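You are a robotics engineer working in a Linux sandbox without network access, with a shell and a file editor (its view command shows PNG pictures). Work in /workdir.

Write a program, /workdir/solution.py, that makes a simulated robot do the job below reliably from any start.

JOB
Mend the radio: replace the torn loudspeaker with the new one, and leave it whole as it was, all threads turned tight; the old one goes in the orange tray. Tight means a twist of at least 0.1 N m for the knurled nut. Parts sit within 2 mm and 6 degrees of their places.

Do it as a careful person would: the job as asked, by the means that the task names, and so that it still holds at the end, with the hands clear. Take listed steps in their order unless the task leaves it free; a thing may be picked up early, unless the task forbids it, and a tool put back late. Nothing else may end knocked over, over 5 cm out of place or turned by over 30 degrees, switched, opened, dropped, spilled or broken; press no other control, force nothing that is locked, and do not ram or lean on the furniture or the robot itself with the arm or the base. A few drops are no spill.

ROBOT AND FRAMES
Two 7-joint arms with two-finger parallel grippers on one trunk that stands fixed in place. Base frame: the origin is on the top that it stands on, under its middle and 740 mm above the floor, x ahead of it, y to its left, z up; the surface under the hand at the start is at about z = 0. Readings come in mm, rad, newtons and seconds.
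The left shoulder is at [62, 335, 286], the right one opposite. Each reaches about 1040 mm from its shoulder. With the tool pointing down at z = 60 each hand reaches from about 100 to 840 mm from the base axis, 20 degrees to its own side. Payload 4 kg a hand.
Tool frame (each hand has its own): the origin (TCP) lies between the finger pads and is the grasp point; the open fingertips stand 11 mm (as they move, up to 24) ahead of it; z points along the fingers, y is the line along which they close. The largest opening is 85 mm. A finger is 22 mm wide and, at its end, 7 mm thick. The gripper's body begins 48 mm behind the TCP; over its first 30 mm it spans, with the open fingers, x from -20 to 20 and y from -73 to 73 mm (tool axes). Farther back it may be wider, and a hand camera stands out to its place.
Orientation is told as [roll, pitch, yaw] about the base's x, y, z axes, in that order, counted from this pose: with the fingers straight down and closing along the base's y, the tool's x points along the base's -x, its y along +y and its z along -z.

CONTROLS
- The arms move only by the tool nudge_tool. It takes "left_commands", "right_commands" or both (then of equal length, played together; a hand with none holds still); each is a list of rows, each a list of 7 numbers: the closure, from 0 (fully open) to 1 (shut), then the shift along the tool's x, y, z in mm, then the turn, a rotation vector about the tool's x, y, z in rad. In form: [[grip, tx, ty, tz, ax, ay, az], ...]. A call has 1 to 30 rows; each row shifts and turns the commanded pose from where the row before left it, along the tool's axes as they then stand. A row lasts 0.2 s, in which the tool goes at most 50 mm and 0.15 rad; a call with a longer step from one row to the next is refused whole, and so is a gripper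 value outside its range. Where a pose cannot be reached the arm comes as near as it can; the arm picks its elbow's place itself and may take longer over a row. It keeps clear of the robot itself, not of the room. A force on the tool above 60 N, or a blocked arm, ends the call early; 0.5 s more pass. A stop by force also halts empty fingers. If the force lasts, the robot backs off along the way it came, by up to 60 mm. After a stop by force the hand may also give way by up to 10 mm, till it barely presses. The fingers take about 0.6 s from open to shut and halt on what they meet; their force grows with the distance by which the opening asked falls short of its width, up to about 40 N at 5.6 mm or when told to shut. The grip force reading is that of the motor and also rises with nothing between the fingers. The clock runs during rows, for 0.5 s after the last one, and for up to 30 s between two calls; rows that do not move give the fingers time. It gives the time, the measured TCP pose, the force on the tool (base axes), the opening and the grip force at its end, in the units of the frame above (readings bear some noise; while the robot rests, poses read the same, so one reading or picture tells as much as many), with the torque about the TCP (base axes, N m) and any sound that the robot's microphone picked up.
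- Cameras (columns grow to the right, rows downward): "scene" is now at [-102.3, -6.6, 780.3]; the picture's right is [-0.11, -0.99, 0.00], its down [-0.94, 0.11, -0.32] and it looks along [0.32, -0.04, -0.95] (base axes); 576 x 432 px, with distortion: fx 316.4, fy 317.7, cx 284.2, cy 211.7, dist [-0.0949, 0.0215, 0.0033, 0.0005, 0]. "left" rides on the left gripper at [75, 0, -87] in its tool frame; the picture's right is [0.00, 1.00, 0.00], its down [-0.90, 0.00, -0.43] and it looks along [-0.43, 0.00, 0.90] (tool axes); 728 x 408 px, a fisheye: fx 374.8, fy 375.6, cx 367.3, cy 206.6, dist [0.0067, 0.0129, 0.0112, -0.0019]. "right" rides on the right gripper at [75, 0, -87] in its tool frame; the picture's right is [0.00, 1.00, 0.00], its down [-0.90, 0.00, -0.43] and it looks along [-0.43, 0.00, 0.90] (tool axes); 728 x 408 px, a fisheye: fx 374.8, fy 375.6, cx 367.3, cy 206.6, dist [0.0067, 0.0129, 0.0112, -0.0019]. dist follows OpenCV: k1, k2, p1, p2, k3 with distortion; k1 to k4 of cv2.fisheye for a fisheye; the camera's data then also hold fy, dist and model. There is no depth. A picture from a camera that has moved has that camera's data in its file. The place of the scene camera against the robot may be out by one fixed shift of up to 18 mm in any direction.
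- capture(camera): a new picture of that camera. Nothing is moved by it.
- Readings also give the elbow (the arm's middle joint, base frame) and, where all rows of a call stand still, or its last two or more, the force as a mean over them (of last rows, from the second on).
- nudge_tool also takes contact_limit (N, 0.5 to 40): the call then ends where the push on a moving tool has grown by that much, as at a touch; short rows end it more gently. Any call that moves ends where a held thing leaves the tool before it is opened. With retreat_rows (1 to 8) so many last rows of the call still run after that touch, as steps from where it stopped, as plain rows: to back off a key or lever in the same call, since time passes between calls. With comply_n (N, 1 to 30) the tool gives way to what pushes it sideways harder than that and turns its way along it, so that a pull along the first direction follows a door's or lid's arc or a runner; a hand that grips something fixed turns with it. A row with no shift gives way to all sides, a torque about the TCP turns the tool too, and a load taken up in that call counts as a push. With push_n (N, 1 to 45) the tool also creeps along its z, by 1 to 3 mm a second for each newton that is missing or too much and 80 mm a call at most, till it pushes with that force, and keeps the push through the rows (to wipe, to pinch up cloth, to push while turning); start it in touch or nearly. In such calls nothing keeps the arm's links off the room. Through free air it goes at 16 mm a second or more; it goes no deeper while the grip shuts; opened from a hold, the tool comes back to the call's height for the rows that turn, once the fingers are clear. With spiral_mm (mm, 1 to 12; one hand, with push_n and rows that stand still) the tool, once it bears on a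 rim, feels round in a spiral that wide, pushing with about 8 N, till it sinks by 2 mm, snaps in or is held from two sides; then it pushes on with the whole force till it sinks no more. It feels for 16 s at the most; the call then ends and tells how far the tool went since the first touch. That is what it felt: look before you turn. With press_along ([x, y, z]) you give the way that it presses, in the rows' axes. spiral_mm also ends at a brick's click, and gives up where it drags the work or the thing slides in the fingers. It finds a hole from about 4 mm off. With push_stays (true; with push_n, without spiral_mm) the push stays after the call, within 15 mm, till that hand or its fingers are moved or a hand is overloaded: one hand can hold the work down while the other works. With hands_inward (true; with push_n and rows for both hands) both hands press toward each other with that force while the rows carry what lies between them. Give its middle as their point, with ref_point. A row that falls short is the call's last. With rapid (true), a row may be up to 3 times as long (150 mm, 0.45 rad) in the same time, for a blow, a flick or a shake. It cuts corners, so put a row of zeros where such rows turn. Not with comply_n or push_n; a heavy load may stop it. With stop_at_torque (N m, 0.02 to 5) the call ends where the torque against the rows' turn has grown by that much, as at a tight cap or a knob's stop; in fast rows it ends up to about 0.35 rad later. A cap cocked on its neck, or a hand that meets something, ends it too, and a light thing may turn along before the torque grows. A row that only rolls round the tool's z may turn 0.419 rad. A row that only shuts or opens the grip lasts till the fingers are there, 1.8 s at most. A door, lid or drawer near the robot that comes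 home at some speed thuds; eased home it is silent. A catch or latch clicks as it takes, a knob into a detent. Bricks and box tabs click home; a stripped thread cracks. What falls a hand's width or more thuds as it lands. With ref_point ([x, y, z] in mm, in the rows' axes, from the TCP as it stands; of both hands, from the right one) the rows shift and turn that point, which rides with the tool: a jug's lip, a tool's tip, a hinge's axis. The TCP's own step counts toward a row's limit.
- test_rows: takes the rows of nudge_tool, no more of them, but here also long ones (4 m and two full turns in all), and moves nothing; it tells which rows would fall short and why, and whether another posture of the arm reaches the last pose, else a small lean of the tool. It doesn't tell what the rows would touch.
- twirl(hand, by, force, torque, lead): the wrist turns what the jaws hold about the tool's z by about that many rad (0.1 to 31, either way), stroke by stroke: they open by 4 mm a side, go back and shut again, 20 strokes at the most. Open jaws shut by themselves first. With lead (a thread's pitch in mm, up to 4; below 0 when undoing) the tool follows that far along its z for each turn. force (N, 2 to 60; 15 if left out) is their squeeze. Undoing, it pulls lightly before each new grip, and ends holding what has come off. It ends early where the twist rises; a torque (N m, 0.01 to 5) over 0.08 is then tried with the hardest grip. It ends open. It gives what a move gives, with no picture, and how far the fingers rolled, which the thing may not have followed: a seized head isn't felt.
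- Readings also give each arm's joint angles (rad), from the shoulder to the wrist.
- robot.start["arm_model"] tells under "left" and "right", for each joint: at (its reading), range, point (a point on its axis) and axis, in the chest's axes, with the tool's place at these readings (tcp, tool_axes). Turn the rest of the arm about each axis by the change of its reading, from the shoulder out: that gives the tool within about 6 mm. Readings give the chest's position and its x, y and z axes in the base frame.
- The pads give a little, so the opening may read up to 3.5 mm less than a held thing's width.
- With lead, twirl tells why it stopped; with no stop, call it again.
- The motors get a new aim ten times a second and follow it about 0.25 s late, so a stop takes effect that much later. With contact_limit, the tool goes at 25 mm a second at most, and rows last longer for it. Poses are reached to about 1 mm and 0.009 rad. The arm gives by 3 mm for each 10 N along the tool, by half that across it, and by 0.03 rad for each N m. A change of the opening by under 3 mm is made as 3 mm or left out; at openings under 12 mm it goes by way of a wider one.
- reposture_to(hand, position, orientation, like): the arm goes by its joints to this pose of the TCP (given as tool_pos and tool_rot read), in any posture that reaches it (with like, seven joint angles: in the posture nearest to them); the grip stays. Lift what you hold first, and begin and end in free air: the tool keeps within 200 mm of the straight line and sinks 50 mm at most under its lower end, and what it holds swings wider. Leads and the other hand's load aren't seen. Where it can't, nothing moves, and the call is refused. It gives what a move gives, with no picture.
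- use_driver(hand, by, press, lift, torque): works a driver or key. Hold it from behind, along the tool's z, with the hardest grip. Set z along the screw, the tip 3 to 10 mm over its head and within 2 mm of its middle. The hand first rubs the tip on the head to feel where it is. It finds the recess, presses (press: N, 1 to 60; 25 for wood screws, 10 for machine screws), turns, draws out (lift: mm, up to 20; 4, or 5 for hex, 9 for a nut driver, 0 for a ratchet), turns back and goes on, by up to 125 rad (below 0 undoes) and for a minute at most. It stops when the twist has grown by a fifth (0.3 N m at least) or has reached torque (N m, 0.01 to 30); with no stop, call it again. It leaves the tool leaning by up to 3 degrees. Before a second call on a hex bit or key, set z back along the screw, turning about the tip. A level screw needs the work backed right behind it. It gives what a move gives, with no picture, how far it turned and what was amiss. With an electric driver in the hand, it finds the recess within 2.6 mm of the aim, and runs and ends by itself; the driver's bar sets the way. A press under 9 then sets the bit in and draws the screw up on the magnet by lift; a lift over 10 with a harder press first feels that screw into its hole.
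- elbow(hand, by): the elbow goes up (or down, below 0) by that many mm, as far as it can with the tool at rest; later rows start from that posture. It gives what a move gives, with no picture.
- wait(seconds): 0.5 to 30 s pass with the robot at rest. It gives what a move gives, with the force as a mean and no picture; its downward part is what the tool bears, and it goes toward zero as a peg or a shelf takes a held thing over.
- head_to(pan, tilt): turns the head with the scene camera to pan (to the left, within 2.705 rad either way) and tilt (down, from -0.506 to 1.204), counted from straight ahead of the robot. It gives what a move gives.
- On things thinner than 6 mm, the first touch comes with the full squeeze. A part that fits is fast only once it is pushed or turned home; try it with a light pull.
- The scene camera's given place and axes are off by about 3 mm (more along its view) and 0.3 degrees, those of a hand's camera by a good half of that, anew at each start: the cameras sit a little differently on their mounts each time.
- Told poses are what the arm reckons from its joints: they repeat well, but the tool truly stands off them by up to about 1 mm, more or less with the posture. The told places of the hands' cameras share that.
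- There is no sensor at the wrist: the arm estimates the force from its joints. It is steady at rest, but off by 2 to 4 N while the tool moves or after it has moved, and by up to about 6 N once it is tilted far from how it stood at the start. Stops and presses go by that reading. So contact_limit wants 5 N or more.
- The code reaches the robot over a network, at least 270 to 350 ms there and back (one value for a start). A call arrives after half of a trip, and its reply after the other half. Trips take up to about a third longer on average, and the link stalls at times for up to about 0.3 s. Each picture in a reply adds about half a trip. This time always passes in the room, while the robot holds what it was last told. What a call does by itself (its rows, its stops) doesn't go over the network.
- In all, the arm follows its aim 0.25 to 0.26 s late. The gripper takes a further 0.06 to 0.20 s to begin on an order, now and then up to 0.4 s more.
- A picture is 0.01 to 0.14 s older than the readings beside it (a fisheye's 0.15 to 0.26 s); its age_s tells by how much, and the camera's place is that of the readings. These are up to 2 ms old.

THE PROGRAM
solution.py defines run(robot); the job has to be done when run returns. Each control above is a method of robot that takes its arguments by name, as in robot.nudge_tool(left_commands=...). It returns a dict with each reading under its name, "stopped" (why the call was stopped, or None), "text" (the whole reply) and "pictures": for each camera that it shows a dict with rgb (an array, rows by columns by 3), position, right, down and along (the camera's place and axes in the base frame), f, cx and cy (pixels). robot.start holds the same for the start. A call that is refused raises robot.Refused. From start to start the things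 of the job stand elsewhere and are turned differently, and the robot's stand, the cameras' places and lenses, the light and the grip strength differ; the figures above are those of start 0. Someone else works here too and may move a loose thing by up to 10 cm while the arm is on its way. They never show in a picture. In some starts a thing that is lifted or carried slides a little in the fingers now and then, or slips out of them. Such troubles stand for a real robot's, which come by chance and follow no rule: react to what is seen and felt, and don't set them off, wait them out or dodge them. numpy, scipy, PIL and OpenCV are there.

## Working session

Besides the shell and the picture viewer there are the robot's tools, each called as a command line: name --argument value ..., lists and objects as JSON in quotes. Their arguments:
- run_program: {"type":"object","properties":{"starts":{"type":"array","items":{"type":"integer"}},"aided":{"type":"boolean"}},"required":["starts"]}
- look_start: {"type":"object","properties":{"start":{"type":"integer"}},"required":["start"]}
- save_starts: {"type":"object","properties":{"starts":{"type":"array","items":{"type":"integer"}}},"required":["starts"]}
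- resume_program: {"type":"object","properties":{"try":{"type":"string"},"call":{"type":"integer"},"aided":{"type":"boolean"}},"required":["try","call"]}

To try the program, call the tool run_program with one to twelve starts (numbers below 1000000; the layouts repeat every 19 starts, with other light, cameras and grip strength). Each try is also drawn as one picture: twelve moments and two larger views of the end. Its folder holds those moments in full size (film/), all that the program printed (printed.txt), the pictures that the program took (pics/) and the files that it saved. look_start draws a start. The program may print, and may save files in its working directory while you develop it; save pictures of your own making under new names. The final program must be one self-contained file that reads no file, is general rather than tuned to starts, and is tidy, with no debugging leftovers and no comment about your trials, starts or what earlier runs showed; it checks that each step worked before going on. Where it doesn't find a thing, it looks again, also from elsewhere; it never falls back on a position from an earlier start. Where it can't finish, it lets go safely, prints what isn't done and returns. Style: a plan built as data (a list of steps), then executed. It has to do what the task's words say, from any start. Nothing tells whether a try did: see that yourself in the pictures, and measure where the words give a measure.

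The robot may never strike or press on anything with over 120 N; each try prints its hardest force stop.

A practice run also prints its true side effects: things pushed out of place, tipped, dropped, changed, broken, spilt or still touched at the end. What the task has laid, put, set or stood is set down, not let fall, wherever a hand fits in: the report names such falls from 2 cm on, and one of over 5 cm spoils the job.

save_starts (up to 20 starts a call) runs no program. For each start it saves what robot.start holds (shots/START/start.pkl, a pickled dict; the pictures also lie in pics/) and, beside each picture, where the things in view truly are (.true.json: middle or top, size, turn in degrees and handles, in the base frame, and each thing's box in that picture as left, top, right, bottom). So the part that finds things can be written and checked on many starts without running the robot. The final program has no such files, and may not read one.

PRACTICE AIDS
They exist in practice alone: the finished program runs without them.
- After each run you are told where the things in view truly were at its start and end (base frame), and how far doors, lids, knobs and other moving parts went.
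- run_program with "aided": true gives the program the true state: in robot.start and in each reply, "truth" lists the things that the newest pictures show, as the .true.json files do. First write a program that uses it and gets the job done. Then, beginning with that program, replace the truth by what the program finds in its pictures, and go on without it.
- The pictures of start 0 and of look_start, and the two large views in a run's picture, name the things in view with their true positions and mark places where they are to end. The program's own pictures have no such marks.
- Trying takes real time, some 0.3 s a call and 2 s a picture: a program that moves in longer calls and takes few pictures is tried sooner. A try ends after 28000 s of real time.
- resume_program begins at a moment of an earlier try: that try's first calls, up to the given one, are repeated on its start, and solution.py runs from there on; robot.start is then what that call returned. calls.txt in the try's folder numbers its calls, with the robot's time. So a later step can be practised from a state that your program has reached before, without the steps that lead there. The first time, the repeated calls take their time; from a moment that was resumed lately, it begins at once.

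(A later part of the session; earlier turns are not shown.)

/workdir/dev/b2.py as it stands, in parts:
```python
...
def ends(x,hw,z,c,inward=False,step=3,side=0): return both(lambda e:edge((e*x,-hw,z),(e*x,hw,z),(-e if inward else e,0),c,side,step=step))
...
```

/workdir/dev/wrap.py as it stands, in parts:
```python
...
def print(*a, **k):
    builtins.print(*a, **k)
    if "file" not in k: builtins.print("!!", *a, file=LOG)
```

run_program --starts '[119,120,122,123,124,125,126,127,134,136]' --aided false

```text
start 119: the program ran to its end; ended at 1196 s after 365 calls; force stops 0; side effects: none; picture: runs/043_start119/film.png
truly, at the start (base frame, mm): radio case middle [193.0, 72.0, 29.0], turned -88.0 degrees; new loudspeaker middle [45.0, 96.0, 12.0], turned 38.0 degrees; speaker grille middle [193.0, 72.0, 34.0], turned -88.0 degrees; radio front panel middle [193.0, 72.0, 29.0], turned -88.0 degrees; knurled nut middle [190.0, 142.0, 40.0], turned -88.0 degrees; radio knob middle [190.0, 142.0, 56.0], turned -88.0 degrees; knurled nut middle [195.0, 2.0, 40.0], turned -88.0 degrees; radio knob middle [195.0, 2.0, 56.0], turned -88.0 degrees; orange tray top [181.0, -195.0, 4.0], turned 73.0 degrees; leaflet middle [374.0, -43.0, 133.0], turned -86.0 degrees; orange tray middle [181.0, -195.0, 13.0], turned 73.0 degrees
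truly, at the end (base frame, mm): radio case middle [192.0, 69.0, 29.0], turned -89.0 degrees; speaker grille middle [193.0, 69.0, 34.0], turned -89.0 degrees; radio front panel middle [193.0, 69.0, 29.0], turned -89.0 degrees; knurled nut middle [191.0, 139.0, 40.0], turned -58.0 degrees; radio knob middle [191.0, 139.0, 56.0], turned -90.0 degrees; knurled nut middle [194.0, -1.0, 40.0], turned 24.0 degrees; radio knob middle [194.0, -1.0, 56.0], turned -89.0 degrees; torn loudspeaker middle [181.0, -196.0, 16.0], turned -92.0 degrees; orange tray top [181.0, -195.0, 4.0], turned 73.0 degrees; leaflet middle [374.0, -43.0, 133.0], turned -86.0 degrees
The radio is mended, and the torn loudspeaker is in the tray.

start 120: the program ran to its end; ended at 1181 s after 364 calls; force stops 0; side effects: none; picture: runs/043_start120/film.png
truly, at the start (base frame, mm): radio case middle [163.0, 120.0, 29.0], turned -93.0 degrees; new loudspeaker middle [64.0, 100.0, 12.0], turned 42.0 degrees; speaker grille middle [163.0, 120.0, 34.0], turned -93.0 degrees; radio front panel middle [163.0, 120.0, 29.0], turned -93.0 degrees; knurled nut middle [166.0, 190.0, 40.0], turned -93.0 degrees; radio knob middle [166.0, 190.0, 56.0], turned -93.0 degrees; knurled nut middle [159.0, 50.0, 40.0], turned -93.0 degrees; radio knob middle [159.0, 50.0, 56.0], turned -93.0 degrees; orange tray top [130.0, -140.0, 4.0], turned -90.0 degrees; leaflet middle [362.0, -12.0, 133.0], turned -92.0 degrees; orange tray middle [130.0, -140.0, 13.0], turned -90.0 degrees
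truly, at the end (base frame, mm): radio case middle [165.0, 118.0, 29.0], turned -93.0 degrees; speaker grille middle [165.0, 118.0, 34.0], turned -93.0 degrees; radio front panel middle [165.0, 119.0, 29.0], turned -93.0 degrees; knurled nut middle [169.0, 188.0, 40.0], turned -106.0 degrees; radio knob middle [169.0, 188.0, 56.0], turned -92.0 degrees; knurled nut middle [160.0, 48.0, 40.0], turned -94.0 degrees; radio knob middle [160.0, 48.0, 56.0], turned -95.0 degrees; torn loudspeaker middle [131.0, -141.0, 16.0], turned -90.0 degrees; orange tray top [130.0, -140.0, 4.0], turned -90.0 degrees
The radio is mended, and the torn loudspeaker is in the tray.

start 122: the program ran to its end; ended at 1123 s after 336 calls; force stops 0; side effects: none; picture: runs/043_start122/film.png
truly, at the start (base frame, mm): radio case middle [180.0, -14.0, 29.0], turned -75.0 degrees; new loudspeaker middle [135.0, 177.0, 12.0], turned 63.0 degrees; speaker grille middle [180.0, -14.0, 34.0], turned -75.0 degrees; radio front panel middle [180.0, -14.0, 29.0], turned -75.0 degrees; knurled nut middle [162.0, 53.0, 40.0], turned -75.0 degrees; radio knob middle [162.0, 53.0, 56.0], turned -75.0 degrees; knurled nut middle [198.0, -82.0, 40.0], turned -75.0 degrees; radio knob middle [198.0, -82.0, 56.0], turned -75.0 degrees; orange tray top [130.0, -190.0, 4.0], turned -90.0 degrees; leaflet middle [364.0, -38.0, 133.0], turned -90.0 degrees; orange tray middle [130.0, -190.0, 13.0], turned -90.0 degrees
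truly, at the end (base frame, mm): radio case middle [188.0, -10.0, 29.0], turned -76.0 degrees; speaker grille middle [189.0, -10.0, 34.0], turned -76.0 degrees; radio front panel middle [188.0, -10.0, 29.0], turned -76.0 degrees; knurled nut middle [171.0, 58.0, 40.0], turned -99.0 degrees; radio knob middle [171.0, 58.0, 56.0], turned -75.0 degrees; knurled nut middle [205.0, -78.0, 40.0], turned -88.0 degrees; radio knob middle [205.0, -78.0, 56.0], turned -77.0 degrees; torn loudspeaker middle [130.0, -190.0, 16.0], turned -75.0 degrees; orange tray top [130.0, -190.0, 4.0], turned -90.0 degrees; leaflet middle [364.0, -38.0, 133.0], turned -90.0 degrees
The radio is mended, and the torn loudspeaker is in the tray.

start 123: the program ran to its end; ended at 1153 s after 356 calls; force stops 0; side effects: none; picture: runs/043_start123/film.png
truly, at the start (base frame, mm): radio case middle [233.0, 88.0, 29.0], turned 96.0 degrees; new loudspeaker middle [-1.0, 126.0, 12.0], turned 167.0 degrees; speaker grille middle [233.0, 88.0, 34.0], turned 96.0 degrees; radio front panel middle [233.0, 88.0, 29.0], turned 96.0 degrees; knurled nut middle [240.0, 19.0, 40.0], turned 96.0 degrees; radio knob middle [240.0, 19.0, 56.0], turned 96.0 degrees; knurled nut middle [226.0, 158.0, 40.0], turned 96.0 degrees; radio knob middle [226.0, 158.0, 56.0], turned 96.0 degrees; orange tray top [120.0, 190.0, 4.0], turned 90.0 degrees; orange tray middle [120.0, 190.0, 13.0], turned 90.0 degrees
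truly, at the end (base frame, mm): radio case middle [236.0, 92.0, 29.0], turned 96.0 degrees; speaker grille middle [236.0, 92.0, 34.0], turned 97.0 degrees; radio front panel middle [236.0, 92.0, 29.0], turned 96.0 degrees; knurled nut middle [244.0, 22.0, 40.0], turned 69.0 degrees; radio knob middle [244.0, 22.0, 56.0], turned 97.0 degrees; knurled nut middle [229.0, 161.0, 40.0], turned 35.0 degrees; radio knob middle [229.0, 161.0, 56.0], turned 96.0 degrees; torn loudspeaker middle [121.0, 190.0, 16.0], turned 60.0 degrees; orange tray top [120.0, 190.0, 4.0], turned 90.0 degrees
The radio is mended, and the torn loudspeaker is in the tray.

start 124: the program ran to its end; ended at 1179 s after 362 calls; force stops 0; side effects: none; picture: runs/043_start124/film.png
truly, at the start (base frame, mm): radio case middle [140.0, 70.0, 29.0], turned -111.0 degrees; new loudspeaker middle [145.0, 265.0, 12.0], turned 3.0 degrees; speaker grille middle [140.0, 70.0, 34.0], turned -111.0 degrees; radio front panel middle [140.0, 70.0, 29.0], turned -111.0 degrees; knurled nut middle [164.0, 135.0, 40.0], turned -111.0 degrees; radio knob middle [164.0, 135.0, 56.0], turned -111.0 degrees; knurled nut middle [115.0, 4.0, 40.0], turned -111.0 degrees; radio knob middle [115.0, 4.0, 56.0], turned -111.0 degrees; orange tray top [130.0, -140.0, 4.0], turned -90.0 degrees; leaflet middle [374.0, 37.0, 133.0], turned -99.0 degrees; orange tray middle [130.0, -140.0, 13.0], turned -90.0 degrees
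truly, at the end (base frame, mm): radio case middle [140.0, 67.0, 29.0], turned -111.0 degrees; speaker grille middle [140.0, 67.0, 34.0], turned -111.0 degrees; radio front panel middle [140.0, 67.0, 29.0], turned -111.0 degrees; knurled nut middle [165.0, 132.0, 40.0], turned -129.0 degrees; radio knob middle [165.0, 132.0, 56.0], turned -111.0 degrees; knurled nut middle [115.0, 2.0, 40.0], turned -164.0 degrees; radio knob middle [115.0, 2.0, 56.0], turned -111.0 degrees; torn loudspeaker middle [130.0, -145.0, 16.0], turned -90.0 degrees; orange tray top [130.0, -140.0, 4.0], turned -90.0 degrees; leaflet middle [374.0, 37.0, 133.0], turned -99.0 degrees
The radio is mended, and the torn loudspeaker is in the tray.

start 125: the program ran to its end; ended at 1224 s after 387 calls; force stops 0; side effects: none; picture: runs/043_start125/film.png
truly, at the start (base frame, mm): radio case middle [149.0, 77.0, 29.0], turned -125.0 degrees; new loudspeaker middle [167.0, 300.0, 12.0], turned 23.0 degrees; speaker grille middle [149.0, 77.0, 34.0], turned -125.0 degrees; radio front panel middle [149.0, 77.0, 29.0], turned -125.0 degrees; knurled nut middle [189.0, 134.0, 40.0], turned -125.0 degrees; radio knob middle [189.0, 134.0, 56.0], turned -125.0 degrees; knurled nut middle [109.0, 19.0, 40.0], turned -125.0 degrees; radio knob middle [109.0, 19.0, 56.0], turned -125.0 degrees; orange tray top [130.0, -140.0, 4.0], turned -90.0 degrees; leaflet middle [378.0, 47.0, 133.0], turned -85.0 degrees; orange tray middle [130.0, -140.0, 13.0], turned -90.0 degrees
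truly, at the end (base frame, mm): radio case middle [152.0, 79.0, 29.0], turned -126.0 degrees; speaker grille middle [152.0, 79.0, 34.0], turned -125.0 degrees; radio front panel middle [152.0, 79.0, 29.0], turned -126.0 degrees; knurled nut middle [193.0, 136.0, 40.0], turned 135.0 degrees; radio knob middle [193.0, 136.0, 56.0], turned -126.0 degrees; knurled nut middle [111.0, 22.0, 40.0], turned -156.0 degrees; radio knob middle [111.0, 22.0, 56.0], turned -125.0 degrees; torn loudspeaker middle [131.0, -144.0, 16.0], turned -75.0 degrees; orange tray top [130.0, -140.0, 4.0], turned -90.0 degrees; leaflet middle [378.0, 47.0, 133.0], turned -85.0 degrees
The radio is mended, and the torn loudspeaker is in the tray.

start 126: the program ran to its end; ended at 1423 s after 427 calls; force stops 0; side effects: none; picture: runs/043_start126/film.png
truly, at the start (base frame, mm): radio case middle [189.0, 172.0, 29.0], turned -111.0 degrees; new loudspeaker middle [67.0, 242.0, 12.0], turned -84.0 degrees; speaker grille middle [189.0, 172.0, 34.0], turned -111.0 degrees; radio front panel middle [189.0, 172.0, 29.0], turned -111.0 degrees; knurled nut middle [213.0, 237.0, 40.0], turned -111.0 degrees; radio knob middle [213.0, 237.0, 56.0], turned -111.0 degrees; knurled nut middle [164.0, 106.0, 40.0], turned -111.0 degrees; radio knob middle [164.0, 106.0, 56.0], turned -111.0 degrees; orange tray top [157.0, -85.0, 4.0], turned -27.0 degrees; leaflet middle [396.0, -32.0, 133.0], turned -82.0 degrees; orange tray middle [157.0, -85.0, 13.0], turned -27.0 degrees
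truly, at the end (base frame, mm): radio case middle [188.0, 174.0, 29.0], turned -111.0 degrees; speaker grille middle [188.0, 175.0, 34.0], turned -110.0 degrees; radio front panel middle [188.0, 175.0, 29.0], turned -111.0 degrees; knurled nut middle [213.0, 240.0, 40.0], turned -121.0 degrees; radio knob middle [213.0, 240.0, 56.0], turned -111.0 degrees; knurled nut middle [163.0, 109.0, 40.0], turned -167.0 degrees; radio knob middle [163.0, 109.0, 56.0], turned -112.0 degrees; torn loudspeaker middle [157.0, -86.0, 16.0], turned -86.0 degrees; orange tray top [157.0, -85.0, 4.0], turned -27.0 degrees; leaflet middle [396.0, -32.0, 133.0], turned -82.0 degrees
While trying to bring the new loudspeaker within reach: the new loudspeaker slipped out of the fingers.
While trying to press on the volume knob: the volume knob has shifted in the fingers.
The radio is mended, and the torn loudspeaker is in the tray.

start 127: the program ran to its end; ended at 1212 s after 359 calls; force stops 0; side effects: none; picture: runs/043_start127/film.png
truly, at the start (base frame, mm): radio case middle [206.0, 46.0, 29.0], turned -97.0 degrees; new loudspeaker middle [127.0, 201.0, 12.0], turned -62.0 degrees; speaker grille middle [206.0, 46.0, 34.0], turned -97.0 degrees; radio front panel middle [206.0, 46.0, 29.0], turned -97.0 degrees; knurled nut middle [215.0, 116.0, 40.0], turned -97.0 degrees; radio knob middle [215.0, 116.0, 56.0], turned -97.0 degrees; knurled nut middle [198.0, -23.0, 40.0], turned -97.0 degrees; radio knob middle [198.0, -23.0, 56.0], turned -97.0 degrees; orange tray top [130.0, -140.0, 4.0], turned -90.0 degrees; leaflet middle [393.0, -34.0, 133.0], turned -87.0 degrees; orange tray middle [130.0, -140.0, 13.0], turned -90.0 degrees
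truly, at the end (base frame, mm): radio case middle [205.0, 48.0, 29.0], turned -99.0 degrees; speaker grille middle [205.0, 49.0, 34.0], turned -99.0 degrees; radio front panel middle [206.0, 49.0, 29.0], turned -99.0 degrees; knurled nut middle [217.0, 117.0, 40.0], turned 114.0 degrees; radio knob middle [217.0, 117.0, 56.0], turned -100.0 degrees; knurled nut middle [194.0, -21.0, 40.0], turned -30.0 degrees; radio knob middle [194.0, -21.0, 56.0], turned -100.0 degrees; torn loudspeaker middle [130.0, -141.0, 16.0], turned -89.0 degrees; orange tray top [130.0, -140.0, 4.0], turned -90.0 degrees; leaflet middle [393.0, -34.0, 133.0], turned -87.0 degrees
While trying to set the tuning nut on its shaft: no hand can carry the tuning nut from where it is.
The radio is mended, and the torn loudspeaker is in the tray.

start 134: the program ran to its end; ended at 1224 s after 359 calls; force stops 0; side effects: none; picture: runs/043_start134/film.png
truly, at the start (base frame, mm): radio case middle [103.0, 25.0, 29.0], turned -85.0 degrees; new loudspeaker middle [106.0, 203.0, 12.0], turned -56.0 degrees; speaker grille middle [103.0, 25.0, 34.0], turned -85.0 degrees; radio front panel middle [103.0, 25.0, 29.0], turned -85.0 degrees; knurled nut middle [97.0, 95.0, 40.0], turned -85.0 degrees; radio knob middle [97.0, 95.0, 56.0], turned -85.0 degrees; knurled nut middle [109.0, -45.0, 40.0], turned -85.0 degrees; radio knob middle [109.0, -45.0, 56.0], turned -85.0 degrees; orange tray top [148.0, -211.0, 4.0], turned 174.0 degrees; leaflet middle [363.0, 12.0, 133.0], turned -80.0 degrees; orange tray middle [148.0, -211.0, 13.0], turned 174.0 degrees
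truly, at the end (base frame, mm): radio case middle [102.0, 25.0, 29.0], turned -85.0 degrees; speaker grille middle [102.0, 26.0, 34.0], turned -85.0 degrees; radio front panel middle [102.0, 25.0, 29.0], turned -85.0 degrees; knurled nut middle [95.0, 95.0, 40.0], turned -89.0 degrees; radio knob middle [95.0, 95.0, 56.0], turned -83.0 degrees; knurled nut middle [108.0, -44.0, 40.0], turned -141.0 degrees; radio knob middle [108.0, -44.0, 56.0], turned -86.0 degrees; torn loudspeaker middle [148.0, -211.0, 16.0], turned -51.0 degrees; orange tray top [148.0, -211.0, 4.0], turned 174.0 degrees
The radio is mended, and the torn loudspeaker is in the tray.

start 136: the program ran to its end; ended at 1175 s after 367 calls; force stops 0; side effects: none; picture: runs/043_start136/film.png
truly, at the start (base frame, mm): radio case middle [157.0, 90.0, 29.0], turned -75.0 degrees; new loudspeaker middle [218.0, 275.0, 12.0], turned -76.0 degrees; speaker grille middle [157.0, 90.0, 34.0], turned -75.0 degrees; radio front panel middle [157.0, 90.0, 29.0], turned -75.0 degrees; knurled nut middle [139.0, 158.0, 40.0], turned -75.0 degrees; radio knob middle [139.0, 158.0, 56.0], turned -75.0 degrees; knurled nut middle [175.0, 23.0, 40.0], turned -75.0 degrees; radio knob middle [175.0, 23.0, 56.0], turned -75.0 degrees; orange tray top [157.0, -94.0, 4.0], turned -85.0 degrees; leaflet middle [371.0, 50.0, 133.0], turned -89.0 degrees; orange tray middle [157.0, -94.0, 13.0], turned -85.0 degrees
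truly, at the end (base frame, mm): radio case middle [156.0, 92.0, 29.0], turned -76.0 degrees; speaker grille middle [156.0, 92.0, 34.0], turned -76.0 degrees; radio front panel middle [156.0, 92.0, 29.0], turned -76.0 degrees; knurled nut middle [139.0, 160.0, 40.0], turned -105.0 degrees; radio knob middle [139.0, 160.0, 56.0], turned -76.0 degrees; knurled nut middle [173.0, 24.0, 40.0], turned 94.0 degrees; radio knob middle [173.0, 24.0, 56.0], turned -76.0 degrees; torn loudspeaker middle [158.0, -93.0, 16.0], turned -85.0 degrees; orange tray top [157.0, -94.0, 4.0], turned -85.0 degrees; leaflet middle [371.0, 50.0, 133.0], turned -89.0 degrees
The radio is mended, and the torn loudspeaker is in the tray.
```

```bash
cd /workdir; cmp solution.py runs/043_start136/solution.py && echo same; grep -nE "open\(|pickle|truth|imwrite|\.save\(" solution.py; cd dev; python3 - <<'EOF'
from PIL import Image, ImageDraw
ss=[119,120,122,123,124,125,126,127,134,136]
ims=[Image.open(f'/workdir/runs/043_start{s}/film.png') for s in ss]
print(ims[0].size)
import glob
last=[Image.open(sorted(glob.glob(f'/workdir/runs/043_start{s}/film/*.png'))[-1]).convert('RGB') for s in ss]
print(last[0].size)
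w,h=480,int(480*last[0].size[1]/last[0].size[0])
sheet=Image.new('RGB',(4*w,3*h))
for i,(s,im) in enumerate(zip(ss,last)):
    im=im.resize((w,h)); ImageDraw.Draw(im).text((5,h-15),str(s),fill=(0,255,0)); sheet.paste(im,(i%4*w,i//4*h))
sheet.save('/tmp/ends.png')
EOF
```

```text
same
(1280, 1000)
(640, 400)
```

View /tmp/ends.png

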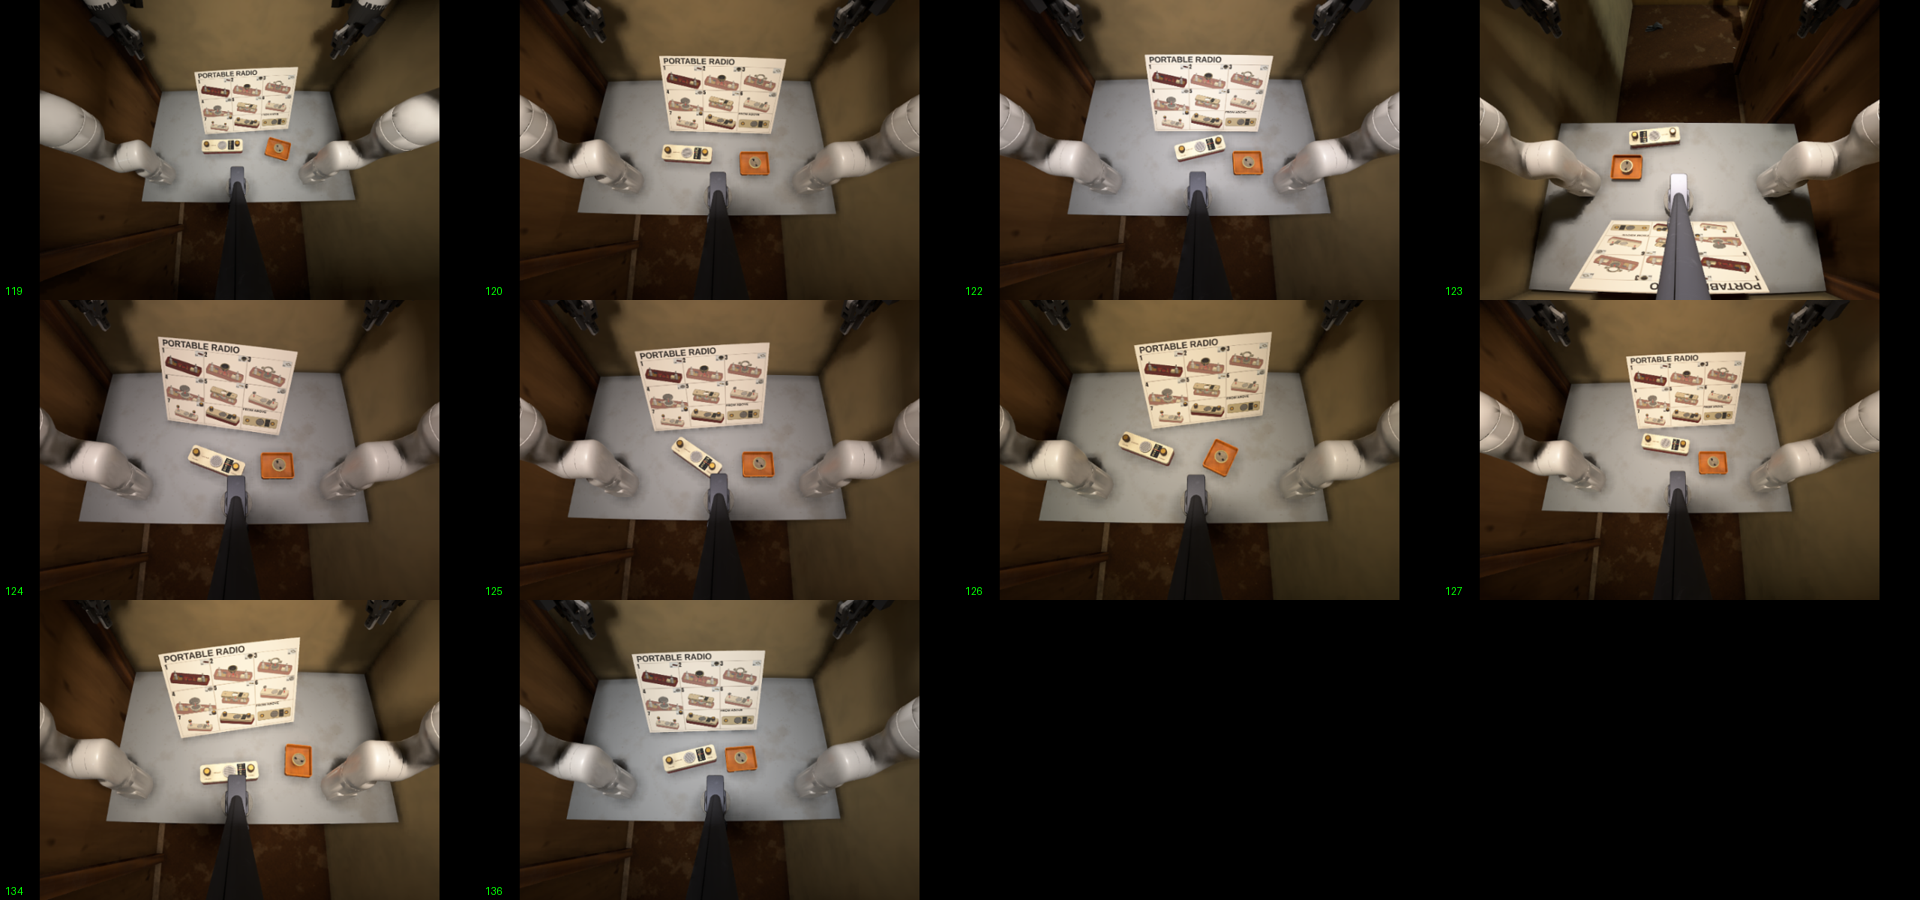

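View /workdir/runs/043_start126/film.png

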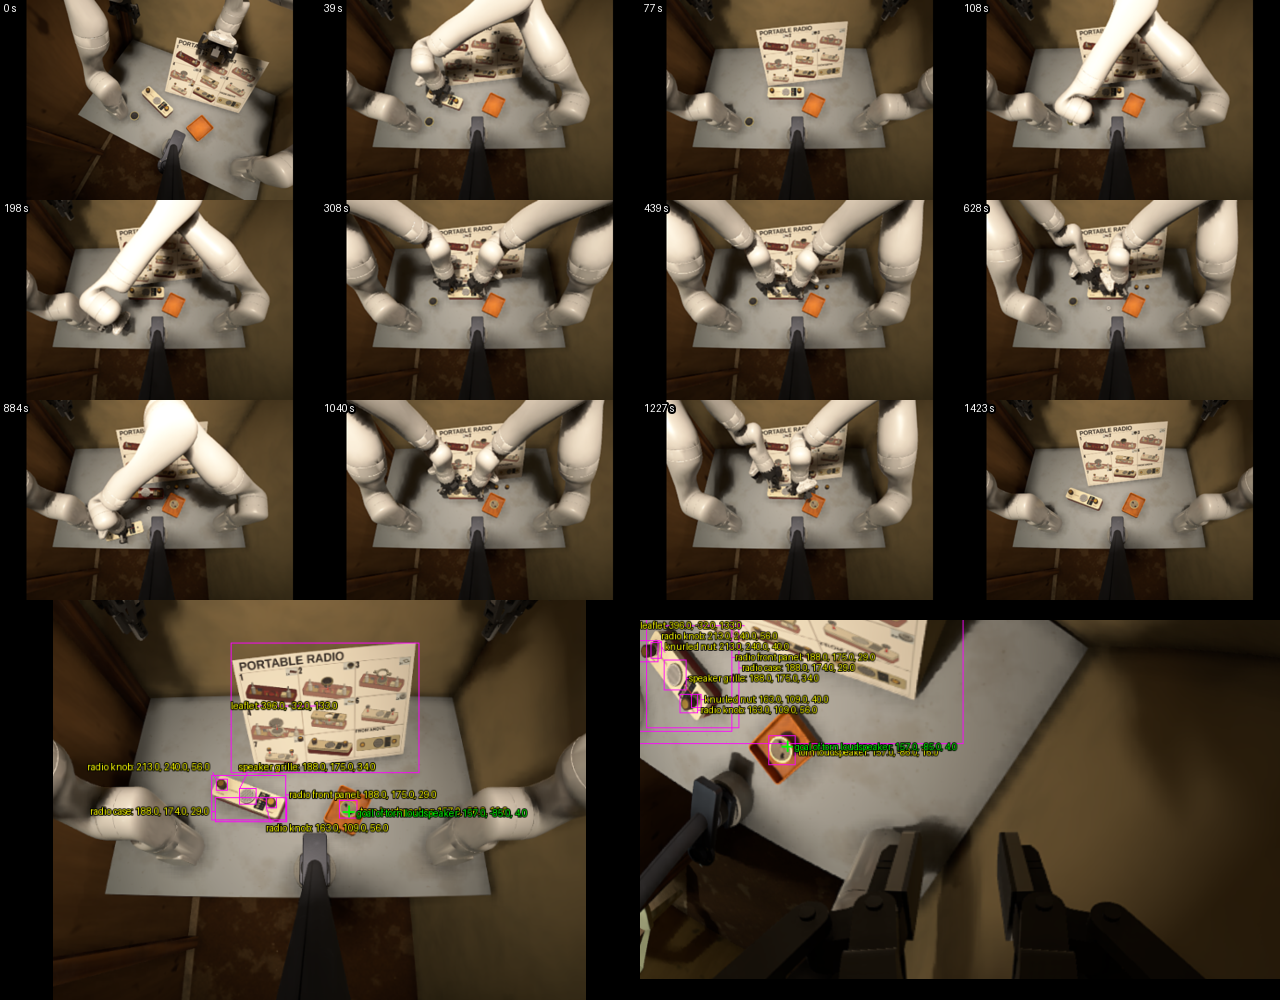

